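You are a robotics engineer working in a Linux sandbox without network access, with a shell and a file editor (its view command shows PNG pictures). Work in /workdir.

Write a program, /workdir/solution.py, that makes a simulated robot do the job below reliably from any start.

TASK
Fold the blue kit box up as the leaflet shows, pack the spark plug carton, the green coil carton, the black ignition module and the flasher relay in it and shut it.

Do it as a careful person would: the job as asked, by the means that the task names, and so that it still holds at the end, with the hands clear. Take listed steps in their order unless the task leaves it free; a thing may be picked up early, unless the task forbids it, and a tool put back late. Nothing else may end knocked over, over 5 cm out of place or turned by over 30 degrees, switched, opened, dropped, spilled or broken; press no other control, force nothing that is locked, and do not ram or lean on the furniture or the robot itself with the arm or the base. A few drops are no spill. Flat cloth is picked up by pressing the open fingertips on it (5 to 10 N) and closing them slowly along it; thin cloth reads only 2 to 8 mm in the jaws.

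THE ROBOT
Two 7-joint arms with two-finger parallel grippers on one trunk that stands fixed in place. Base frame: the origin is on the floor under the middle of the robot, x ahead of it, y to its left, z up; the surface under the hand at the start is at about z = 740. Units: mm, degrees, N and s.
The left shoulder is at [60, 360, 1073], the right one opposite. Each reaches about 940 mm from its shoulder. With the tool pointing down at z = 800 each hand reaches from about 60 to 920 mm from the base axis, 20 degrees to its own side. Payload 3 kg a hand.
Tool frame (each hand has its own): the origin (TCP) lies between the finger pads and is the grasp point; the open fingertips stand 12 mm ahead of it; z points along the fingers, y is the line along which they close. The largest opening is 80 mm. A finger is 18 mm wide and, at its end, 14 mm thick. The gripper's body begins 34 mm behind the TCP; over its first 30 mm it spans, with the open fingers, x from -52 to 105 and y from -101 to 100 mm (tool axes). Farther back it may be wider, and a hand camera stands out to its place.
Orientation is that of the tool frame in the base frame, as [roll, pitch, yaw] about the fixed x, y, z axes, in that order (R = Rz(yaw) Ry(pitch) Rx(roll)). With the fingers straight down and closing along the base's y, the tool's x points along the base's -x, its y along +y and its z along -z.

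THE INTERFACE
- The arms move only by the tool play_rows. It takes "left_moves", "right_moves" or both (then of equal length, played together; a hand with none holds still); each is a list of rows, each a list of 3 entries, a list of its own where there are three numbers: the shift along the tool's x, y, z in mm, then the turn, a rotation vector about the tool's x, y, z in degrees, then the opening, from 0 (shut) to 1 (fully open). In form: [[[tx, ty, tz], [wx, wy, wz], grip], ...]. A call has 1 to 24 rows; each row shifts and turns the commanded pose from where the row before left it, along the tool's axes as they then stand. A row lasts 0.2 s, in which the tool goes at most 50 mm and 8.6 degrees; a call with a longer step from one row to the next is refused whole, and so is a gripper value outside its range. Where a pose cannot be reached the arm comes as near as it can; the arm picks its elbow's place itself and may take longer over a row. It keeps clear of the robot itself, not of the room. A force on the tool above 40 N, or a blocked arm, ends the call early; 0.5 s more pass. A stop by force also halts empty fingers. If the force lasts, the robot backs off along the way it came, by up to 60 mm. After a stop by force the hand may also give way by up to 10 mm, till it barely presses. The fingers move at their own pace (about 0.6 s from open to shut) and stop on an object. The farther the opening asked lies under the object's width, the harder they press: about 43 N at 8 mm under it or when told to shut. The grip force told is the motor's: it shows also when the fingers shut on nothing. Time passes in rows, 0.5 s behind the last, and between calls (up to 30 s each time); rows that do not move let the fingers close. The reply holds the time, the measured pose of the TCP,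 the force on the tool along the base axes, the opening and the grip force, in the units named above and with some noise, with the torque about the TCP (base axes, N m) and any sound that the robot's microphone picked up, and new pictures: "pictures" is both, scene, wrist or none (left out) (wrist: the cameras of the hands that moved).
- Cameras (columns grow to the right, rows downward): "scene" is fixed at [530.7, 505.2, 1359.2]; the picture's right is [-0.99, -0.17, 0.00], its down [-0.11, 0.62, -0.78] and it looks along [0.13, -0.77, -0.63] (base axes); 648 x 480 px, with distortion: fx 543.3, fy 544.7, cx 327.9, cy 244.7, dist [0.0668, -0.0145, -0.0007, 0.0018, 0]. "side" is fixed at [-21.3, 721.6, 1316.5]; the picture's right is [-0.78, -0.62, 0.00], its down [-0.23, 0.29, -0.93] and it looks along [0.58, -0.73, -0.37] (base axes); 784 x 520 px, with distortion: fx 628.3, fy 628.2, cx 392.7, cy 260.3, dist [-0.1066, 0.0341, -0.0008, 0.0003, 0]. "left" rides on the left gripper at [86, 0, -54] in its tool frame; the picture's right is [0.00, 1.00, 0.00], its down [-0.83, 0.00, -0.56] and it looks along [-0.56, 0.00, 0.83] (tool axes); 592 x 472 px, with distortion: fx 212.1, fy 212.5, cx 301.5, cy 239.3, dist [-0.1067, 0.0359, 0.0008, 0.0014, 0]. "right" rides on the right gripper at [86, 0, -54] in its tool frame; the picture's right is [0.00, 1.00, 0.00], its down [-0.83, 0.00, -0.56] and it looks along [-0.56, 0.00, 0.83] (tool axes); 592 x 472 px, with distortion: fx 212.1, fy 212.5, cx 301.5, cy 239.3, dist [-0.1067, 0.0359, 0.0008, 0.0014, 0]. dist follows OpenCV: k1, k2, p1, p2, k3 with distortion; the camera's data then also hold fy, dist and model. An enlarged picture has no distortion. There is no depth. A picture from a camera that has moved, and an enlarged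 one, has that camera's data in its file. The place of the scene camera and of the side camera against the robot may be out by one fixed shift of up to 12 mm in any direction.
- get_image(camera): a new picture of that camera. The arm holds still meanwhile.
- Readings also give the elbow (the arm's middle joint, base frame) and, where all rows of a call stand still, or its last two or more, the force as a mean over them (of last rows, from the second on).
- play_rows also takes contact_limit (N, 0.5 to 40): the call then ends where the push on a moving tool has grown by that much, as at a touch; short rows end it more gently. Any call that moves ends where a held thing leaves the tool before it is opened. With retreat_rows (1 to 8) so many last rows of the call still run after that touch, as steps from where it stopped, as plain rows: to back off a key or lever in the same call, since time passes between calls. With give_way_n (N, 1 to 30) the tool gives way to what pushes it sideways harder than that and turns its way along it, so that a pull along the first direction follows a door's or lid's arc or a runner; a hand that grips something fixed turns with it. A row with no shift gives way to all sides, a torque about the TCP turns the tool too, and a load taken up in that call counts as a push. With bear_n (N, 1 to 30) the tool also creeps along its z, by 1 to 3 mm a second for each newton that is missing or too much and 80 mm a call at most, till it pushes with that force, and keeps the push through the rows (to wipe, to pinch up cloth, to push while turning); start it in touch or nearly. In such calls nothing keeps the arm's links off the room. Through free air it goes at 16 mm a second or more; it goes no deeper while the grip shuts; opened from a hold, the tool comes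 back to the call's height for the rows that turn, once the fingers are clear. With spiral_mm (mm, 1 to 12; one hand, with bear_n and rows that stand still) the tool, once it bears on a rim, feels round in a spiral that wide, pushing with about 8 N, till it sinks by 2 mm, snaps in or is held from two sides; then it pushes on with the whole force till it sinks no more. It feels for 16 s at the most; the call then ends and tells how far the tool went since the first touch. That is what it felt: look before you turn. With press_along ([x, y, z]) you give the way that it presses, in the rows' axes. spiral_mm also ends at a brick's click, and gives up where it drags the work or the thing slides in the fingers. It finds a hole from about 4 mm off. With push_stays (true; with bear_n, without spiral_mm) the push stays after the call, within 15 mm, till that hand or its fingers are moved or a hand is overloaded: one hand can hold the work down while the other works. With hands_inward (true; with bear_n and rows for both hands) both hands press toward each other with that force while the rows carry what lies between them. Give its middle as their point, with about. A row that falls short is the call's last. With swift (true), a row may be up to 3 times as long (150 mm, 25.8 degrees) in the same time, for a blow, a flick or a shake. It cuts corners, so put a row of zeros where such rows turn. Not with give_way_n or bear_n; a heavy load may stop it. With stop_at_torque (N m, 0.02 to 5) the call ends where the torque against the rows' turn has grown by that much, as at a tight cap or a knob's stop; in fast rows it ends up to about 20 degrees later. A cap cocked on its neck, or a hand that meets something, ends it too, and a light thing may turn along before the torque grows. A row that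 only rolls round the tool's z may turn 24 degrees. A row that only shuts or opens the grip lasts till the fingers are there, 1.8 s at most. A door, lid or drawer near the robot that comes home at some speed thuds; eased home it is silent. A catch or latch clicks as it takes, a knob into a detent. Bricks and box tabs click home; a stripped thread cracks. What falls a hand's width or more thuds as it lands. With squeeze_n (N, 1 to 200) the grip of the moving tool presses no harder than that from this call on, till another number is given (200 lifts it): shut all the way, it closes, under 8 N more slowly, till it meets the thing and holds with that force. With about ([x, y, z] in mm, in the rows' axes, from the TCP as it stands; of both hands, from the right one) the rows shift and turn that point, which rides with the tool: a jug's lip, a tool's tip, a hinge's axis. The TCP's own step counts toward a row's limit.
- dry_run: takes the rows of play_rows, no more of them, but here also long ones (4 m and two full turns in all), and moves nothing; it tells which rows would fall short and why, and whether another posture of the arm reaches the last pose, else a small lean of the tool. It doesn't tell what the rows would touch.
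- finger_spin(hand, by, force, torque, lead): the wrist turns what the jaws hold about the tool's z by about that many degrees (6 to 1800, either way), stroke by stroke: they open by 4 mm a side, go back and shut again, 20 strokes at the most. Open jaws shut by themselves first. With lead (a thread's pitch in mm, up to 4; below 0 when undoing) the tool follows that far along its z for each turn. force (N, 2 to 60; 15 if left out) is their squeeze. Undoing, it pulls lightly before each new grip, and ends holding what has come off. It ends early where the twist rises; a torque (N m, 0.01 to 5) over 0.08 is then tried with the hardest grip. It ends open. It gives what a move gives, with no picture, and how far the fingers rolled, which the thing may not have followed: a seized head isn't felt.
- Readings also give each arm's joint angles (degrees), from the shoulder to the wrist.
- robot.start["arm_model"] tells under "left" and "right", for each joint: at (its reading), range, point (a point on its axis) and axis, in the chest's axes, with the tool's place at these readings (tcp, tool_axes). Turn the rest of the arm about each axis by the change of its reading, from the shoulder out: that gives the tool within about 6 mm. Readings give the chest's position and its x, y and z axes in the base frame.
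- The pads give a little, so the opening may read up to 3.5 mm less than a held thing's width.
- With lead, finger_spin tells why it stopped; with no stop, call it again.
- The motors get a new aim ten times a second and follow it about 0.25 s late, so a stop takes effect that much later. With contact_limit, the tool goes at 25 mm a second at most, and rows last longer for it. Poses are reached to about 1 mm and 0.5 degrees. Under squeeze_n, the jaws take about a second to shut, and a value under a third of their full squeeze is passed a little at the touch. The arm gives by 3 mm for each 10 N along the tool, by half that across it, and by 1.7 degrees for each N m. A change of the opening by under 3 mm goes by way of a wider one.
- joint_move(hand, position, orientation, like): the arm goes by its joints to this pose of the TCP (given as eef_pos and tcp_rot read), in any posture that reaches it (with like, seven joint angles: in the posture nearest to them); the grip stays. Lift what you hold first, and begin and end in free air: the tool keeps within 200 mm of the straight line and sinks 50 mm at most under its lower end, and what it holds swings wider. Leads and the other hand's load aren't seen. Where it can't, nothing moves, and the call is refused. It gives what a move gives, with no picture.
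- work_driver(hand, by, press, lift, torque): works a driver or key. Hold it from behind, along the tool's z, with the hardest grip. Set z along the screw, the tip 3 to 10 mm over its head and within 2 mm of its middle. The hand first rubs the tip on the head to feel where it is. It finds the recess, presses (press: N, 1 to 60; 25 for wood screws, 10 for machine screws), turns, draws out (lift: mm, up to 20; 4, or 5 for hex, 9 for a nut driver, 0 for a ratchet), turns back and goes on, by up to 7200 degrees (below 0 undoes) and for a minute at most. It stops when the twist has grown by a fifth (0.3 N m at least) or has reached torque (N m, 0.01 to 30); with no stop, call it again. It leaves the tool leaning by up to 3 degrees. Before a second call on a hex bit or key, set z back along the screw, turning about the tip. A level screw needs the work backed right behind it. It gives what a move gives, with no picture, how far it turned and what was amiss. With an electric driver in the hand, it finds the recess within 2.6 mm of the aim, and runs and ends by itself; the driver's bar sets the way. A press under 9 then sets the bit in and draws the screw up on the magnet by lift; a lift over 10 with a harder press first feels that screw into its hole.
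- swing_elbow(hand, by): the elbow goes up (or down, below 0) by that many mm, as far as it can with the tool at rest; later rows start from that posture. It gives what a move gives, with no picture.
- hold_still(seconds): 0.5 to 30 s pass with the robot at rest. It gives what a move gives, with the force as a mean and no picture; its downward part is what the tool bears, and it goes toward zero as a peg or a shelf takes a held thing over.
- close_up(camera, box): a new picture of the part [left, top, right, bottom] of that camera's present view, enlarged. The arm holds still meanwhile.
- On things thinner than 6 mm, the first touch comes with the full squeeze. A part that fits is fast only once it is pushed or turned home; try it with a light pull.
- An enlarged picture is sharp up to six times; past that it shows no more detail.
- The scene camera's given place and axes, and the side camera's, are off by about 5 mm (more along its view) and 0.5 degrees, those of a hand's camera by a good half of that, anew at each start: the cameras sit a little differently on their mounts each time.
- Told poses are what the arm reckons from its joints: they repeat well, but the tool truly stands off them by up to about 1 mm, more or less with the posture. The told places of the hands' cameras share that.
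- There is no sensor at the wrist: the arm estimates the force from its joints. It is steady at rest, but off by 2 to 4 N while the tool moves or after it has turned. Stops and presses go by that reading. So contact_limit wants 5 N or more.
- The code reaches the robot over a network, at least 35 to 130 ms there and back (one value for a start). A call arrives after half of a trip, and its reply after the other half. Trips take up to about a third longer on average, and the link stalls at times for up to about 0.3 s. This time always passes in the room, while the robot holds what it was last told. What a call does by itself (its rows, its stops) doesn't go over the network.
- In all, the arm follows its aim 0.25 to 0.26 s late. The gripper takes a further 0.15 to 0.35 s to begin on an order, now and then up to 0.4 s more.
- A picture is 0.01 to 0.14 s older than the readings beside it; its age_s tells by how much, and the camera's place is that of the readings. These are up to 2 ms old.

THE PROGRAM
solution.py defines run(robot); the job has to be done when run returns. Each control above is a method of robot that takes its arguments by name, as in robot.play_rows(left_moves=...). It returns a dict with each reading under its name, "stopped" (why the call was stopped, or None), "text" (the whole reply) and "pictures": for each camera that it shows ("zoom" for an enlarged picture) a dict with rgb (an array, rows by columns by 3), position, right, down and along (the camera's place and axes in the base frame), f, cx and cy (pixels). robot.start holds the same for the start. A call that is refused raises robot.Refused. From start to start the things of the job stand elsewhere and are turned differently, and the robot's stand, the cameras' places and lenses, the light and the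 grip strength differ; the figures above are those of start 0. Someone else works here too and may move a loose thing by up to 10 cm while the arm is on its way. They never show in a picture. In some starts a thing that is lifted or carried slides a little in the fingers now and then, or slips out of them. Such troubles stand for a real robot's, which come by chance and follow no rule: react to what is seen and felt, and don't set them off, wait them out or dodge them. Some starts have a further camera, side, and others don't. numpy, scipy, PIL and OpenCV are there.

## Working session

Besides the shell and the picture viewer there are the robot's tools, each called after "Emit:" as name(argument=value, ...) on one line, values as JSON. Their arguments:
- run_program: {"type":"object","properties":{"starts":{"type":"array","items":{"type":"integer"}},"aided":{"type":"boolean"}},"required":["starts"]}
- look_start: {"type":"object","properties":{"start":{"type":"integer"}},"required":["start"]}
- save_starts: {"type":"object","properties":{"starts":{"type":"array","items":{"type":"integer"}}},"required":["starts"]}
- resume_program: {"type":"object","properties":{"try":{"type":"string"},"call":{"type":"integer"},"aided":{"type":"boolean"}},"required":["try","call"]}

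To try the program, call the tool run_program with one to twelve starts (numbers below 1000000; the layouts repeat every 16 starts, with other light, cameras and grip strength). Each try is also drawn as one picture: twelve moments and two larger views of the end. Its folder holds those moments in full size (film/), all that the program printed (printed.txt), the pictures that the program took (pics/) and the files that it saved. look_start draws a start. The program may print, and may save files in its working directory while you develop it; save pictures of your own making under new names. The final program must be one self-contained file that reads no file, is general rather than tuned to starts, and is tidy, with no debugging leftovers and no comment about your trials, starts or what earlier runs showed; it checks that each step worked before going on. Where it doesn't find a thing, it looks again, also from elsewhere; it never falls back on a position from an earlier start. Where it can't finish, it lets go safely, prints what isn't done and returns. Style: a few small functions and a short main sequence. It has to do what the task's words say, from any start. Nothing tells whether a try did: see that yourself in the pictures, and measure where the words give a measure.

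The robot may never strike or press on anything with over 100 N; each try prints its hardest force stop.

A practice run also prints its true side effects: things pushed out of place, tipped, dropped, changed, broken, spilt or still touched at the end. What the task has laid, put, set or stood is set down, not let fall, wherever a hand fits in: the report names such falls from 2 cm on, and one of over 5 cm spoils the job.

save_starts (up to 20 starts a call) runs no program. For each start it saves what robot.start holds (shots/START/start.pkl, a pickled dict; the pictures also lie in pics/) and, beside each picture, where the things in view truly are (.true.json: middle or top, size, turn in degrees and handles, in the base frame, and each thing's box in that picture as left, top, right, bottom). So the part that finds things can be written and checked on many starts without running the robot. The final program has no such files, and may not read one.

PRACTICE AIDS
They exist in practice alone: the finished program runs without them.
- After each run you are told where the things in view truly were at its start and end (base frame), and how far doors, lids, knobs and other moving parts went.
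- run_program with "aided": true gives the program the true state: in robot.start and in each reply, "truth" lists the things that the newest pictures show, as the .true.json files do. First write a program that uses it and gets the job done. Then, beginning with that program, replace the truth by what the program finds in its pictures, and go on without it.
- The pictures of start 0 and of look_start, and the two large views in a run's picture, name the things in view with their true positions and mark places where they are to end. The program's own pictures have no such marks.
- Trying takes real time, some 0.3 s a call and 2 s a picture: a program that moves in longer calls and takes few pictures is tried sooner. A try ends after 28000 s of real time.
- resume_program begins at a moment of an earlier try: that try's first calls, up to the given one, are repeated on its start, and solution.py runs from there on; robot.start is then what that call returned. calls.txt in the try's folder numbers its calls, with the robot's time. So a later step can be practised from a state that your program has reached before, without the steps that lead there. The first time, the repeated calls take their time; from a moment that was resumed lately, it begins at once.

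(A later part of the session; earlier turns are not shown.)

```bash
cd /workdir && wc -l src/* && cat src/e_fold.py
```

```text
  195 src/a_core.py
   20 src/arms.py
  128 src/b_model.py
  247 src/c_see.py
  344 src/d_handle.py
   87 src/dev.py
   15 src/dev0.py
  309 src/e_fold.py
   47 src/f_main.py
 1392 total


# ---------------------------------------------------------------- folding

FROM_BACK, FROM_FRONT = tool(Y, 22), tool(-Y, 22)  # leaning apart keeps the two forearms clear of each other
FRONT_LOOKOUT = (0, -130, 130), FROM_FRONT
LID_CREASES = 'back wall', 'lid', 'flap'


def hold(box, hand, point, axes, force):
    """Press the box down with open fingers, so that it stays put while the other hand works."""
    touch = box.at(point, axes, (9, 0, TIP), JAW, 5)
    hand.travel(touch)
    hand.move(Way(touch.place + 15 * Z), touch)
    hand.press(force)


def leading_edge(axes, out):
    """The lower edge of the shut fingers' end that faces against the direction out, in tool axes."""
    corners = np.array([(x, y, TIP) for x in (-9, 9) for y in (-14, 14)])
    for direction in (out, Z):
        along = corners @ axes.T @ direction
        corners = corners[along < along.min() + 0.1]
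    return corners.mean(0)


def fingertip(box, name, offset, axes):
    """A maker of waypoints for the fingers' leading edge, given as (outward, upward) from a panel's crease."""
    panel = PANELS[name]
    contact = leading_edge(axes, panel.out)
    return lambda outward, upward, step=40: box.at((panel.hinge + outward) * panel.out + upward * Z + offset, axes, contact, 0, step)


def prise(hand, tip, length, arc):
    """Press the fingertips against the edge of a flat panel and take it up along an arc."""
    hand.travel(tip(length + 7, 62), 75)
    hand.move(tip(length + 7, 20), tip(length + 6, 4, 8), tip(length + 6, -1.5, 2), tip(length - 6, -1.5, 2.5), Way(), squeeze_n=200)
    hand.move(*[tip(*point, 4) for point in arc])
    hand.move(tip(length + 4, arc[-1][1], 12))


def fold_up(cell, name, offset, lifting, pushing, end, seconds):
    """Fold a panel that lies on the table, and hold it bent past its goal, since the card springs back."""
    box, hand, panel = cell.box, cell.right, PANELS[name]
    length = max(np.dot(panel.outline, panel.out[:2])) - panel.hinge
    tip = fingertip(box, name, offset, pushing)
    if box.angles[name] < 14:
        prise(hand, fingertip(box, name, offset, lifting), length, [polar(length - 6, angle) for angle in range(0, 53, 4)])
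    else:
        hand.travel(tip(length + 6, 62), 75)
    under = [tip(u + 0.5, max(5, v - 8), 6) for u, v in (polar(length - 2, angle) for angle in range(14, 90, 6))]
    over = [tip(*polar(length - 11, angle) + polar(CARD / 2, angle - 90) + (0, CARD / 2)) for angle in np.linspace(92, end, 10)]
    hand.move(tip(length + 6, 6, 12), *under, *over)
    if seconds:
        cell.robot.hold_still(seconds=seconds)
    hand.move(*over[::-2], tip(30, length - 7), tip(30, 62))


def pinch_ear(cell, name):
    """Pinch a front ear and swing it far into the tray; pushed, it would tip its side over and jam."""
    box, hand, sign = cell.box, cell.left, SIDES[name.split()[0]]

    def pinch(angle, gap=0):
        spin = turn(Z, -sign * angle)
        return box.at((86.5 * sign, -72, 36) - 45 * spin @ Y, spin @ tool(-Y), gap=gap, step=20)
    start = box.angles[name]
    hand.travel(pinch(start, 40), 85)
    hand.move(pinch(start, 40))
    hand.grip(0, squeeze=20)
    hand.move(*map(pinch, np.linspace(start, 154, 22)))
    cell.robot.hold_still(seconds=8)
    hand.move(*map(pinch, np.linspace(154, 88, 10)))
    hand.grip(24)


def push_ear(cell, name):
    """Push a back ear round the end of its side, far into the tray."""
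    hand, panel, outside = cell.right, PANELS[name], SIDES[name.split()[0]] * X

    def tip(angle, above=0, step=10):
        (cos, sin), crease = polar(1, angle), 86 * outside + panel.hinge * panel.out + (36 + above) * Z
        along, normal = cos * panel.out - sin * outside, cos * outside + sin * panel.out
        return cell.box.at(crease + 44 * along + normal * (CARD / 2 + np.abs(normal) @ (14, 9, 0)), FROM_BACK, gap=0, step=step)
    hand.travel(tip(-32), 85)
    hand.move(tip(-32, step=20), *[tip(angle) for angle in np.linspace(-20, 154, 17)])
    cell.robot.hold_still(seconds=12)
    hand.move(tip(130), tip(105), tip(80), tip(80, 35, 20))


def fold_until(cell, hand, name, least, lookout, fold, *details):
    """Fold a panel until the hand's camera, from the lookout, finds it standing at the least angle."""
    box = cell.box
    for tries_left in (2, 1, 0):
        look(box, hand, lookout, *branch(name))
        if box.angles[name] >= least:
            return
        if tries_left:
            fold(cell, name, *details)
            box.angles[name] = least + 8
    raise Trouble(f'the {name} does not stand')


def fold_side(cell, name):
    """The tray is alike at both ends, so this also works on a blank that lies the wrong way round."""
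    facing = -np.sign(cell.box.axes()[0, 0])
    axes = tool(facing * Y, 22)
    if cell.box.angles[name] < 80:
        hold(cell.box, cell.left, facing * (9 * X - 108 * Y), tool(facing * X), 27)
        lookout = 70 * PANELS[name].out + (0, 120 * facing, 130), axes
        fold_until(cell, cell.right, name, 80, lookout, fold_up, 54 * facing * Y, axes, axes, 159, 15)


def fold_sides(cell):
    first, second = sorted(SIDES, key=lambda end: cell.box.point(SIDES[end] * X)[0])
    fold_side(cell, f'{first} side')
    survey(cell)
    square_up(cell)
    fold_side(cell, f'{second} side')


def fold_front_ears(cell):
    hold(cell.box, cell.right, (0, 178, 0), FROM_BACK, 25)
    for end in SIDES:
        fold_until(cell, cell.left, f'{end} front ear', 75, ((0, -60, 110), FROM_FRONT), pinch_ear)


def roll_point(wall, roll, reach):
    """(outward, upward) of a point on the inner wall, with the front wall and the roll beyond it at these angles."""
    return polar(52, wall) + polar(reach, wall + roll)


def lift_front(cell, name):
    arc = [roll_point(*angles, 51) for angles in ((1, 6), (3, 14), (7, 20), (12, 22), (20, 22), (28, 20), (36, 18), (44, 16))]
    prise(cell.left, fingertip(cell.box, name, -12 * X, tool(-Y, -12)), 108.5, arc)


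def roll_front(box, hand):
    """One finger raises the front wall and rolls the inner wall over the ears; then the jaws draw the two together."""
    def finger(outward, upward, step=6, gap=30, tilt=0):
        spin = turn(X, tilt)
        return box.at((-18, -74.5, 0) + spin @ (0, -outward, upward), spin @ tool(X), (0, -gap / 2 - 14, TIP), gap, step)
    raising = (15, 0), (17, 14), (22, 28), (30, 30), (40, 30), (50, 30), (60, 30)
    rolling = (70, 30), (80, 30), (90, 30), (90, 50), (90, 70), (90, 90)
    if box.angles['wall top'] + box.angles['inner wall'] < 75:
        hand.travel(finger(118, 70), 85)
        hand.move(finger(115, 12, 40), *[finger(*roll_point(wall, roll, 54) - (0, 12)) for wall, roll in raising],
                  *[finger(*roll_point(wall, roll, 40) + (0, (roll - 30) / 15)) for wall, roll in rolling])
    else:  # rolled before and sprung back: the jaws straddle it and rock it upright
        hand.travel(finger(-52, 85, gap=46, tilt=40), 110)
        hand.move(finger(-52, 85, 40, 46, 40), *[finger(-52, 46, 6, 46, tilt) for tilt in (40, 30, 20, 10)], finger(-57, 46, 3, 46))
    hand.move(finger(-41, 40, 1.5), finger(-41, 26, 4))
    for gap in (24, 18, 13, 8):
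        with suppress(Slip):
            hand.move(finger(-12.5 - gap, 26, 4, gap), *[Way()] * 4, squeeze_n=200)


def seat_tabs(box, hand):
    """Pinch the double wall ever lower until its tabs stand over their slots, then press them in with the palm."""
    for height in (26, 19, 11):
        hand.grip(20)
        hand.undrift()
        hand.move(box.at((-18, -70.5, height), tool(X), step=4))
        with suppress(Slip):
            hand.grip(0)
    with suppress(Slip):
        hand.grip(0, squeeze=4)
        hand.press(20)
    hand.move(Way(hand.place + 20 * Z, gap=20, step=5), squeeze_n=200)


def fold_front(cell):
    box, hand, creases = cell.box, cell.left, branch('front wall')
    hold(box, cell.right, (61, 113, 0), tool(X), 25)
    fold_until(cell, hand, 'front wall', 10, FRONT_LOOKOUT, lift_front)
    if sum(box.angles[name] for name in creases) < 245:
        roll_front(box, hand)
    else:
        hand.travel(box.at((-18, -70.5, 26), tool(X), gap=20), 85)
    box.angles.update(dict.fromkeys(creases, 90))
    cell.right.rise(40)
    for _ in range(3):
        if hand.clicks < 2:
            seat_tabs(box, hand)
    withdraw(cell)
    look(box, hand, FRONT_LOOKOUT, *creases)
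    if hand.clicks < 2 or box.angles['front wall'] < 80:
        raise Trouble('the tabs have not clicked into their slots')
    box.angles.update(dict.fromkeys([*creases, 'near front ear', 'far front ear'], 90))


def hold_front_wall(cell):
    look(cell.box, cell.left, FRONT_LOOKOUT)
    hold(cell.box, cell.left, (0, -78, 53), tool(-Y, 30), 12)


def fold_back_ears(cell):
    hold_front_wall(cell)
    for end in SIDES:
        fold_until(cell, cell.right, f'{end} back ear', 80, ((0, 80, 110), FROM_BACK), push_ear)


def fold_wings_and_flap(cell):
    """The flap is only creased lightly: its spring against the front wall is what keeps the lid shut."""
    lookout = (0, 260, 110), FROM_BACK
    hold(cell.box, cell.left, (0, 139, 0), FROM_FRONT, 25)
    for end in SIDES:
        fold_until(cell, cell.right, f'{end} wing', 85, lookout, fold_up, 241 * Y, FROM_BACK, FROM_BACK, 156, 12)
    fold_until(cell, cell.right, 'flap', 34, lookout, fold_up, 0, tool(Y), tool(Y, 8), 92, 0)


def lid_point(wall, lid, reach):
    """A point on the lid's middle line, with the back wall and the lid at these angles."""
    return np.r_[0, (74.5, CARD / 2) + polar(52.5, wall) + polar(reach, wall + lid)]


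def fold_back_wall(cell):
    """Swing the lid up by its flap, which bends the back wall's crease and leaves the lid's own straight."""
    box, hand = cell.box, cell.right

    def pinch(wall, flap, gap=0, reach=35):
        point = lid_point(wall, 0, 142) + np.r_[0, polar(reach, wall + flap)]
        return box.at(point, turn(X, wall + flap - 90) @ tool(X), 0 * Z, gap, 10)
    hold_front_wall(cell)
    start = box.angles['back wall']
    hand.travel(pinch(start, 68, 52, 105))
    hand.move(pinch(start, 68, 52))
    hand.grip(0, squeeze=20)
    hand.move(*[pinch(wall, 68 - wall / 2) for wall in np.linspace(start, 90, 10)])
    cell.robot.hold_still(seconds=10)
    hand.move(*[pinch(wall, 45) for wall in (75, 65, 55, 45)])
    hand.grip(48)
    hand.move(pinch(45, 45, 48, 75))
    box.angles['back wall'] = 35
    look(box, hand, ((30, 220, 245), tool(X)), *LID_CREASES)
    if box.angles['back wall'] < 25:
        raise Trouble('the back wall is not creased')


# ---------------------------------------------------------------- packing and shutting

def pack(cell):
    for _ in range(14):
        if cell.loose():
            relocate(cell, cell.loose()[0], packing=True)
    cell.left.travel(cell.box.at((0, -10, 170), tool(-Y, -10)))
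    view = View(cell.left)
    for part in cell.parts:
        if part in cell.loose() or view.mean(view.maps['any'], part.corners(part.pose)) < 0.35:
            part.pose = None
            raise Trouble(f'the {part.name} is not in the box')
    cell.parts = []


def on_lid(box, wall, lid, reach=92, step=8):
    """The waypoint at which the shut fingers touch the lid's outer face."""
    axes, normal = tool(Y, 28), np.r_[0, polar(1, wall + lid - 90)]
    return box.at(lid_point(wall, lid, reach) + normal * (CARD / 2 + 9 * abs(normal @ axes[:, 0])), axes, gap=0, step=step)


def astride(box, lid, off=0, step=4):
    """The waypoint with one finger on the lid and the other behind the back wall, where it keeps the box from sliding."""
    return box.at((0, 75 + off, 45 + off), turn(X, lid - 96) @ tool(X), (0, -JAW / 2, TIP), JAW, step)


def on_flap(box, lid, flap, reach, step=6):
    """The waypoint that puts the open fingers' ends on the flap, with the lid and the flap at these angles."""
    return box.at(lid_point(90, lid, 142) + np.r_[0, polar(reach, 90 + lid + flap)], tool(-Y, 42), (-9, 0, TIP), JAW, step)


def swing_lid(cell):
    """Push the back wall upright ahead of the lid's own crease, so that the wings pass over the ears."""
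    box, hand = cell.box, cell.right
    if box.angles['lid'] < 20:
        stages = [(wall, 0, 145 - wall / 5.5) for wall in range(24, 86, 12)] + [(88, 0, 96), (90, 15, 95), (90, 30, 94)]
    else:  # shut before and sprung open
        stages = (25, 25, 95), (35, 38, 90), (49, 48, 90), (80, 50, 90)
    hold_front_wall(cell)
    hand.travel(on_lid(box, 22, 0, 168), 200)
    hand.move(on_lid(box, 22, 0, 168, 40), *[on_lid(box, *stage) for stage in stages], squeeze_n=200)
    box.angles.update({'back wall': 80, 'lid': 50})


def tuck_flap(box, left, right):
    """The right hand lowers the lid while the left, stroking up the flap, tucks it in behind the front wall."""
    aside = on_flap(box, 62, 53, 110, 40)
    left.travel(aside, 85)
    left.move(aside)
    right.move(on_lid(box, 90, 50), on_lid(box, 90, 62))
    left.move(on_flap(box, 62, 15, 70, 40), *[on_flap(box, 62, *point) for point in ((15, 36), (33, 34), (50, 30))])
    right.move(on_lid(box, 90, 50), on_lid(box, 75, 0, step=30), astride(box, 45, 20, 30), astride(box, 45), astride(box, 62))
    left.move(*[on_flap(box, 62, *point) for point in ((72, 28.5), (87, 27), (100, 26))])
    for lid in range(63, 76, 3):
        play({left: [on_flap(box, lid, 80 + lid / 3, 36 - lid / 6, 9)], right: [astride(box, lid)]})
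    left.move(on_flap(box, 75, 70, 27), aside)


def shut_lid(cell):
    box, hand = cell.box, cell.right
    swing_lid(cell)
    tuck_flap(box, cell.left, hand)
    hand.move(*[astride(box, lid, step=2) for lid in (80, 85, 90)])
    cell.robot.hold_still(seconds=15)
    box.angles.update(dict.fromkeys(LID_CREASES, 88))
    hand.move(astride(box, 70, 5), astride(box, 50, 40, 10), astride(box, 60, 110, 30))
    cell.robot.hold_still(seconds=8)
    hand.rise(250)
    look(box, hand, ((170, 0, 130), tool(X, 15)), *LID_CREASES)
    if box.angles['back wall'] + box.angles['lid'] < 174:
        raise Trouble('the lid has sprung open')
```

```bash
cd /workdir && cat src/a_core.py src/b_model.py src/f_main.py; cat mk; cat mx; cat ls_; cat lf
```

```text
"""Fold the kit box from its flat blank, pack the four parts in it and shut it.

Units are mm, degrees and N. The box frame has its origin on the table under the middle of
the floor panel, +y toward the lid and +x toward the side that faces the robot at work.
"""
from collections import namedtuple
from contextlib import suppress
from itertools import product

import cv2
import numpy as np
from scipy.ndimage import label, map_coordinates
from scipy.optimize import least_squares
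from scipy.spatial.distance import cdist
from scipy.spatial.transform import Rotation

X, Y, Z = np.eye(3)
TABLE = 740.0
CARD = 1.5
TIP = 12.5  # from the TCP to the fingers' ends
JAW = 80.0
WORK_AREA = (670, -200)  # about the middle of the table
WORK_POSE = (590, -110, 180)  # where the box suits both arms
LOOKOUTS = [((583, 200), (583, -420)), ((673, 200), (673, -450)), ((620, -20), (560, -480))]  # left and right hand
MIDDLE = (0, 60, 0)  # the blank's centre of mass
TRIES = 6  # for each step
DRAG_GAIN = 1.3  # card lags behind the fingers that slide it

Way = namedtuple('Way', 'place axes gap step', defaults=(None, None, None, 40))


class Trouble(Exception):
    """A move or a step did not go as planned."""


class Slip(Trouble):
    """What a hand held has left it."""


def turn(axis, degrees):
    return Rotation.from_rotvec(np.multiply(axis, degrees), degrees=True).as_matrix()


def polar(radius, degrees):
    return radius * np.array([np.cos(np.radians(degrees)), np.sin(np.radians(degrees))])


def wrap(degrees, period=360):
    return (degrees + period / 2) % period - period / 2


def tool(camera_side, lean=0):
    """Axes of a hand that points down, its top leaning toward its camera's side."""
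    upright = np.c_[camera_side, np.cross(-Z, camera_side), -Z]
    return turn(np.cross(Z, camera_side), lean) @ upright


# ---------------------------------------------------------------- moving

class Hand:
    """One arm: its commanded pose, its last readings and its camera's correction."""

    def __init__(self, robot, name):
        self.robot, self.name, self.side = robot, name, 1 if name == 'left' else -1
        self.reply, self.clicks, self.laden = robot.start, 0, False
        self.gap = float(np.clip(self.read('width'), 0, JAW))
        self.place, self.axes = self.measured()
        self.mount, self.gains = np.zeros(6), np.ones(3, np.float32)

    def read(self, key):
        return np.array(self.reply[f'{self.name}_{key}'], float)

    def measured(self):
        return self.read('eef_pos'), Rotation.from_euler('xyz', self.read('tcp_rot'), degrees=True).as_matrix()

    def undrift(self):
        """Bring the commanded pose of a hand in free air back to the measured one."""
        place, axes = self.measured()
        twist = Rotation.from_matrix(axes.T @ self.axes).as_rotvec(degrees=True)
        self.place = place + np.clip(self.place - place, -0.8, 0.8)
        self.axes = axes @ turn(np.clip(twist, -0.4, 0.4), 1)

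    def rows(self, ways, swing):
        """The rows that lead through the waypoints, each with the pose it ends at."""
        place, axes, gap, rows = self.place, self.axes, self.gap, []
        for way in ways:
            shift = np.zeros(3) if way.place is None else way.place - place
            twist = np.zeros(3) if way.axes is None else Rotation.from_matrix(axes.T @ way.axes).as_rotvec(degrees=True)
            gap = gap if way.gap is None else way.gap
            count = int(max(np.linalg.norm(shift) / way.step, np.linalg.norm(twist) / swing)) + 1
            for _ in range(count):
                row = [(axes.T @ shift / count).tolist(), (twist / count).tolist(), float(gap / JAW)]
                place, axes = place + shift / count, axes @ turn(twist, 1 / count)
                rows.append((row, (place, axes, gap)))
        return rows

    def roll(self, axes):
        """The hand's turn about the vertical, counted within the range of its wrist."""
        return wrap(np.degrees(np.arctan2(-axes[1, 0], -axes[0, 0])) + 75 * self.side) - 75 * self.side

    def strain(self, axes):
        """How far these axes turn the wrist from its easiest posture."""
        return abs(self.roll(axes) + 30 * self.side)

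    def route(self, way, height):
        """Waypoints that lead up to that height over the table, and across to above the given one."""
        start, above = (np.r_[place[:2], max(place[2], TABLE + height)] for place in (self.place, way.place))
        rolls = self.roll(self.axes), self.roll(way.axes)
        halfway = [Way((start + above) / 2, turn(Z, np.diff(rolls)[0] / 2) @ self.axes)] if np.ptp(rolls) > 150 else []
        return [Way(start), *halfway, Way(above, way.axes, way.gap)]

    def reaches(self, way):
        shoulder = np.array([60, 360 * self.side, 1073])
        if np.linalg.norm(way.place - 300 * way.axes[:, 2] - shoulder) > 775:
            return False
        rows = self.rows([step._replace(step=4000) for step in (*self.route(way, 110), way)], swing=360)
        return 'fall short' not in self.robot.dry_run(**{f'{self.name}_moves': [row for row, _ in rows]})['text']

    def travel(self, way, height=110):
        self.move(*self.route(way, height), roaming=True)

    def posture(self, angles):
        """The tool's pose at these joint angles, followed by how far the elbow lies left of the shoulder-wrist line."""
        model, axes, origin, joints = self.robot.start['arm_model'][self.name], np.eye(3), np.zeros(3), []
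        for angle, zero, point, axis in zip(angles, model['at'], model['point'], model['axis']):
            joints.append(axes @ point + origin)
            axes = axes @ turn(axis, angle - zero)
            origin = joints[-1] - axes @ point
        leftward = np.cross(Z, joints[6] - joints[0])
        return np.r_[joints[6], 300 * axes.ravel(), (joints[3] - joints[0]) @ leftward / np.linalg.norm(leftward)]

    def take_posture(self, angles):
        flip = 180 * (angles[1] < 0)  # the shoulder has two ways to point the upper arm
        like = [wrap(angles[0] + flip), abs(angles[1]), wrap(angles[2] + flip), *angles[3:]]
        orientation = Rotation.from_matrix(self.axes).as_euler('xyz', degrees=True)
        with suppress(self.robot.Refused):
            self.reply = self.robot.joint_move(hand=self.name, position=self.place.tolist(),
                                               orientation=orientation.tolist(), like=[*map(float, like)])
            if self.reply['stopped']:
                self.place, self.axes = self.measured()
                raise Trouble(self.reply['stopped'])

    def mind_elbow(self, bound_for):
        """Swing the wandering elbow to the left, off the wall and the other forearm; small swings leave the hand still."""
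        angles = taken = self.read('joint angles')
        *pose, tilt = self.posture(angles)
        wanted = 150 if self.name == 'left' else np.interp(min(self.place[1], bound_for[1]), (-550, -280), (180, 75))
        if abs(tilt - wanted) > 35 or angles[1] < 0:
            for goal in np.linspace(tilt, wanted, 16):
                angles = least_squares(lambda trial: self.posture(trial) - [*pose, goal], angles, method='lm').x
                if goal == wanted or angles[1] > 0 and np.abs(angles - taken).max() > 10:
                    self.take_posture(taken := angles)

    def move(self, *ways, **options):
        return play({self: ways}, **options)

    def grip(self, gap, squeeze=200):
        self.move(Way(gap=gap), squeeze_n=squeeze)

    def rise(self, height):
        if self.place[2] < TABLE + height:
            self.move(Way(np.r_[self.place[:2], TABLE + height]))
            self.undrift()

    def press(self, force):
        """Bear straight down, and keep bearing until this hand moves again."""
        self.move(*[Way()] * 4, bear_n=force, push_stays=True, press_along=(self.axes.T @ -Z).tolist())


def play(plans, swing=8, roaming=False, **options):
    """Lead each hand through its waypoints, both at once. True if a feeling move touched."""
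    rows = {hand: hand.rows(ways, swing) for hand, ways in plans.items()}
    count, batch = max(map(len, rows.values())), 6 if roaming else 24
    for own in rows.values():
        own += [([[0, 0, 0], [0, 0, 0], own[-1][0][2]], own[-1][1])] * (count - len(own))
    for first in range(0, count, batch):
        parts = {hand: own[first:first + batch] for hand, own in rows.items()}
        moves = {f'{hand.name}_moves': [row for row, _ in part] for hand, part in parts.items()}
        reply = next(iter(plans)).robot.play_rows(**moves, **options)
        fault = reply['stopped'] or ('out of reach' in reply['text'] and 'out of reach')
        for hand, part in parts.items():
            hand.reply, hand.clicks = reply, hand.clicks + reply['text'].count('click')
            hand.place, hand.axes, hand.gap = part[-1][1]
            if fault or 'bear_n' in options:
                hand.place, hand.axes = hand.measured()
        if fault and 'left the tool' in fault:
            raise Slip(fault)
        if reply['stopped'] and 'contact_limit' in options:
            return True
        if fault:
            raise Trouble(fault)
        for hand, ways in plans.items() if roaming else ():
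            hand.mind_elbow(ways[-1].place)
            hand.undrift()
    return False


# ---------------------------------------------------------------- the things

Panel = namedtuple('Panel', 'parent out hinge outline')  # hinge: the crease's distance along out
SIDES = {'near': 1, 'far': -1}


def mirrored(*corners):
    return [*corners, *[(-x, y) for x, y in corners[::-1]]]


def trapezium(half0, y0, half1, y1):
    return mirrored((half0, y0), (half1, y1))


def blank_panels():
    """The blank as it lies flat, parents before their children."""
    panels = {
        'floor': Panel('table', Y, 0, trapezium(86, -74.5, 86, 74.5)),
        'front wall': Panel('floor', -Y, 74.5, trapezium(87, -74.5, 87, -127)),
        'wall top': Panel('front wall', -Y, 127, trapezium(85, -127, 85, -131.5)),
        'inner wall': Panel('wall top', -Y, 131.5, mirrored((84.5, -131.5), (81, -183), (66, -183), (66, -185), (30, -185), (30, -183))),
        'back wall': Panel('floor', Y, 74.5, trapezium(86, 74.5, 86, 127)),
        'lid': Panel('back wall', Y, 127, trapezium(83, 127, 83, 269)),
        'flap': Panel('lid', Y, 269, trapezium(78.5, 269, 67, 314))}
    for end, sign in SIDES.items():
        for name, parent, out, hinge, outline in (
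                ('side', 'floor', sign * X, 86, [(86, -72), (138.5, -72), (138.5, 72), (86, 72)]),
                ('front ear', f'{end} side', -Y, 72, [(88.3, -72), (137, -72), (137, -113), (127, -132.5), (88.3, -132.5)]),
                ('back ear', f'{end} side', Y, 72, [(88.3, 72), (137, 72), (137, 110), (127, 129), (88.3, 129)]),
                ('wing', 'lid', sign * X, 83, [(83, 132.5), (94, 135), (104, 141), (112, 149), (120, 161), (128, 182),
                                               (128, 247), (83, 265)])):
            panels[f'{end} {name}'] = Panel(parent, out, hinge, np.multiply(outline, (sign, 1)))
    return panels


def rim_points(outline, spacing=5):
    corners = np.c_[outline, np.full(len(outline), CARD / 2)]
    return np.concatenate([np.linspace(a, b, int(np.linalg.norm(b - a) / spacing) + 1, endpoint=False)
                           for a, b in zip(corners, np.roll(corners, 1, 0))])


PANELS = blank_panels()
RIMS = {name: rim_points(panel.outline) for name, panel in PANELS.items()}


def branch(name):
    """A panel and all that hang on it."""
    return [name, *[beyond for child, panel in PANELS.items() if panel.parent == name for beyond in branch(child)]]


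class Box:
    """The kit box: its pose (x, y, yaw) on the table and how far each crease is folded."""

    def __init__(self, pose, angles=None):
        self.pose = np.array(pose, float)
        self.angles = angles or dict.fromkeys(PANELS, 0.0)

    def axes(self):
        return turn(Z, self.pose[2])

    def point(self, local):
        return np.asarray(local) @ self.axes().T + [*self.pose[:2], TABLE]

    def at(self, local, axes, contact=TIP * Z, gap=None, step=40):
        """The waypoint that brings the hand's contact point to a point of the box frame."""
        axes = self.axes() @ axes
        return Way(self.point(local) - axes @ contact, axes, gap, step)

    def holds(self, points, margin):
        local = (points - self.point((0, 0, 0))) @ self.axes()
        return self.angles['front wall'] > 70 and (np.abs(local[:, :2]) + margin < (85, 69)).all()

    def panels(self, eye):
        """For each panel, points round the face that is turned to the eye."""
        frames, points = {'table': (self.axes(), self.point((0, 0, 0)))}, []
        for name, panel in PANELS.items():
            axes, origin = frames[panel.parent]
            crease = panel.hinge * panel.out + CARD / 2 * Z
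            own = axes @ turn((panel.out[1], -panel.out[0], 0), self.angles[name])
            frames[name] = own, origin + (axes - own) @ crease
            rim = RIMS[name] @ own.T + frames[name][1]
            points.append(rim + CARD / 2 * np.sign(own[:, 2] @ (eye - rim[0])) * own[:, 2])
        return points

    def rims(self, eye):
        return np.concatenate(self.panels(eye))

    def on_outline(self, eye):
        """Which rim points stand against the background, seen from the eye."""
        shadow, cells = np.zeros((1400, 1400), np.uint8), []
        for rays in (rim - eye for rim in self.panels(eye)):
            cells.append(np.clip(rays[:, :2] / np.maximum(-rays[:, 2:], 1) * (eye[2] - TABLE) + 700, 5, 1395))
            cv2.fillConvexPoly(shadow, cv2.convexHull(np.int32(cells[-1] + 0.5)), 1)
        inner = cv2.erode(cv2.dilate(shadow, np.ones((5, 5))), np.ones((9, 9)))
        return map_coordinates(inner, np.concatenate(cells).T[::-1], order=0) == 0


class Part:
    """A thing to pack. Its shapes (length, width, height, symmetry) are the ways it can rest."""

    def __init__(self, name, colour, shapes, slot):
        self.name, self.colour, self.shapes, self.slot = name, colour, shapes, slot
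        self.shape, self.pose = shapes[0], None

    def rim(self, pose):
        """Points round the part's top, as high as the relay's pins if it is round."""
        corners = self.corners(pose)
        height = self.shape[2] + (10 if self.shape[3] < 90 else 1)
        return rim_points(corners[:len(corners) // 2, :2]) + (TABLE + height) * Z

    def corners(self, pose, shape=None):
        length, width, height, symmetry = shape or self.shape
        if symmetry < 90:
            plan = [polar(width / 2, angle) for angle in range(0, 360, 30)]
        else:
            plan = trapezium(length / 2, -width / 2, length / 2, width / 2)
        corners = np.array([(*corner, z) for z in (0, height) for corner in plan])
        return corners @ turn(Z, pose[2]).T + [*pose[:2], TABLE]


def kit_parts():
    """The parts in packing order, each with its pose in the box frame."""
    return [Part('spark plug carton', 'red', [(88, 24, 24, 180)], (8, 44, 0)),
            Part('ignition module', 'black', [(62, 37, 22, 180), (62, 22, 37, 180)], (3, -18, 90)),
            Part('flasher relay', 'any', [(30, 30, 32, 15), (33, 29, 27, 180)], (54, -19, 0)),
            Part('coil carton', 'green', [(45, 45, 45, 90)], (-52, -5, 0))]


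# ---------------------------------------------------------------- the job

STEPS = {'sliding the blank into reach': slide_blank, 'calibrating the cameras': calibrate, 'folding the sides': fold_sides,
         'folding the front ears': fold_front_ears, 'locking the front wall': fold_front, 'folding the back ears': fold_back_ears,
         'folding the wings and the flap': fold_wings_and_flap, 'raising the back wall': fold_back_wall,
         'packing the parts': pack, 'shutting the lid': shut_lid}


def let_go(cell):
    """Set down what a hand holds, and lift both hands clear."""
    for hand in cell.hands:
        with suppress(Trouble, cell.robot.Refused):
            if hand.laden and hand.read('width') > 10:
                hand.move(Way(np.r_[hand.place[:2], TABLE + TIP + 3], step=4), contact_limit=6)
            if hand.gap < 10:
                hand.grip(min(JAW, hand.read('width') + 8))
        hand.laden = False
    with suppress(Trouble, cell.robot.Refused):
        play({hand: [Way(hand.place + 60 * Z, step=10)] for hand in cell.hands})


def attempt(cell, step):
    """Look the table over and do a step; after trouble, let go and begin it again."""
    for tries_left in reversed(range(TRIES)):
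        try:
            survey(cell)
            if cell.box.angles['far side'] > 70 and cell.box.angles['back wall'] < 15:
                square_up(cell)
            return step(cell)
        except (Trouble, cell.robot.Refused):
            let_go(cell)
            if not tries_left:
                raise


def run(robot):
    cell = Cell(robot)
    for done, step in enumerate(STEPS.values()):
        try:
            attempt(cell, step)
        except (Trouble, robot.Refused) as trouble:
            print(f'Stopped: {trouble}. Not done: {", ".join(list(STEPS)[done:])}.')
            break
    with suppress(Trouble, robot.Refused):
        withdraw(cell)
#!/bin/bash
# mk FIRST LAST [resume_state] [tries] [verbose]
cd /workdir; cat src/[a-f]_*.py src/arms.py src/dev.py > solution.py
echo "FIRST,LAST,RESUME,NTRIES,VERBOSE=${1:-0},${2:-99},'${3:+/workdir/runs/$3/state$1.pkl}',${4:-1},[$5]" >> solution.py; python3 -c "import solution"
#!/bin/bash
# mx experiment_file : builds solution.py with an experiment (defines exp(c))
cd /workdir; cat src/[a-f]_*.py src/arms.py src/dev.py xlib.py $1 > solution.py
cat >> solution.py <<'F'
def run(robot):
    global SPY,CELL
    SPY=Spy(robot); CELL=c=Cell(SPY)
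    try: exp(c)
    except Exception: print(traceback.format_exc()[-700:])
F
python3 -c "import solution"
#!/bin/bash
# short summary of last run(s): troubles and last box line
n=${1:-$(ls /workdir/runs|tail -1|cut -c1-3)}; for d in /workdir/runs/${n}_*; do echo "== ${d##*/}" $(grep STEP $d/log.txt | awk '{printf "%s:%s ",$2,$4}') $(grep END $d/log.txt) clicks $(grep -o click $d/log.txt | wc -l) picks $(grep -c ' pick ' $d/log.txt); grep -E 'TROUBLE|REFUSED|Error|CLOSE #[0-9]+ (-|[0-7] )|door (-|[0-9]$)' $d/log.txt | sed -E 's/stopped in row [0-9]+//; s/the force on the tool passed its limit at//; s/\(the readings are from after the stop\)//; s/; the commanded pose is now the me[a-z ]*//; s/, [0-9]+\)//g; s/[(\x27]//g' | cut -c1-170; grep ' box ' $d/log.txt | tail -1 | grep -oE '(BW|lid|flap|NWG|FWG)=[^ ]*' | tr '\n' ' '; echo; done
#!/bin/bash
# lf RUNDIR FROM_REGEX NLINES [width]
grep -vE 'drift| parts |CLOSE #[0-9]+ 1[0-9]' /workdir/runs/$1/log.txt | awk "/$2/,0" | head -$3 | sed -E "s/ +/ /g; s/\[ /[/g; s/ (NS|FS|NFE|FFE|FW|WT|IW)=(8[5-9]|9[0-6])(\/(8[5-9]|9[0-6]))?\b//g; s/stopped in row [0-9]+ \([a-z ]*\): the force on the to[a-z]* //; s/the force on the tool passed its limit at//; s/\(the readings are from after the stop\)//; s/; the commanded pose is now the me[a-z ]*//" | cut -c1-${4:-190}
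```

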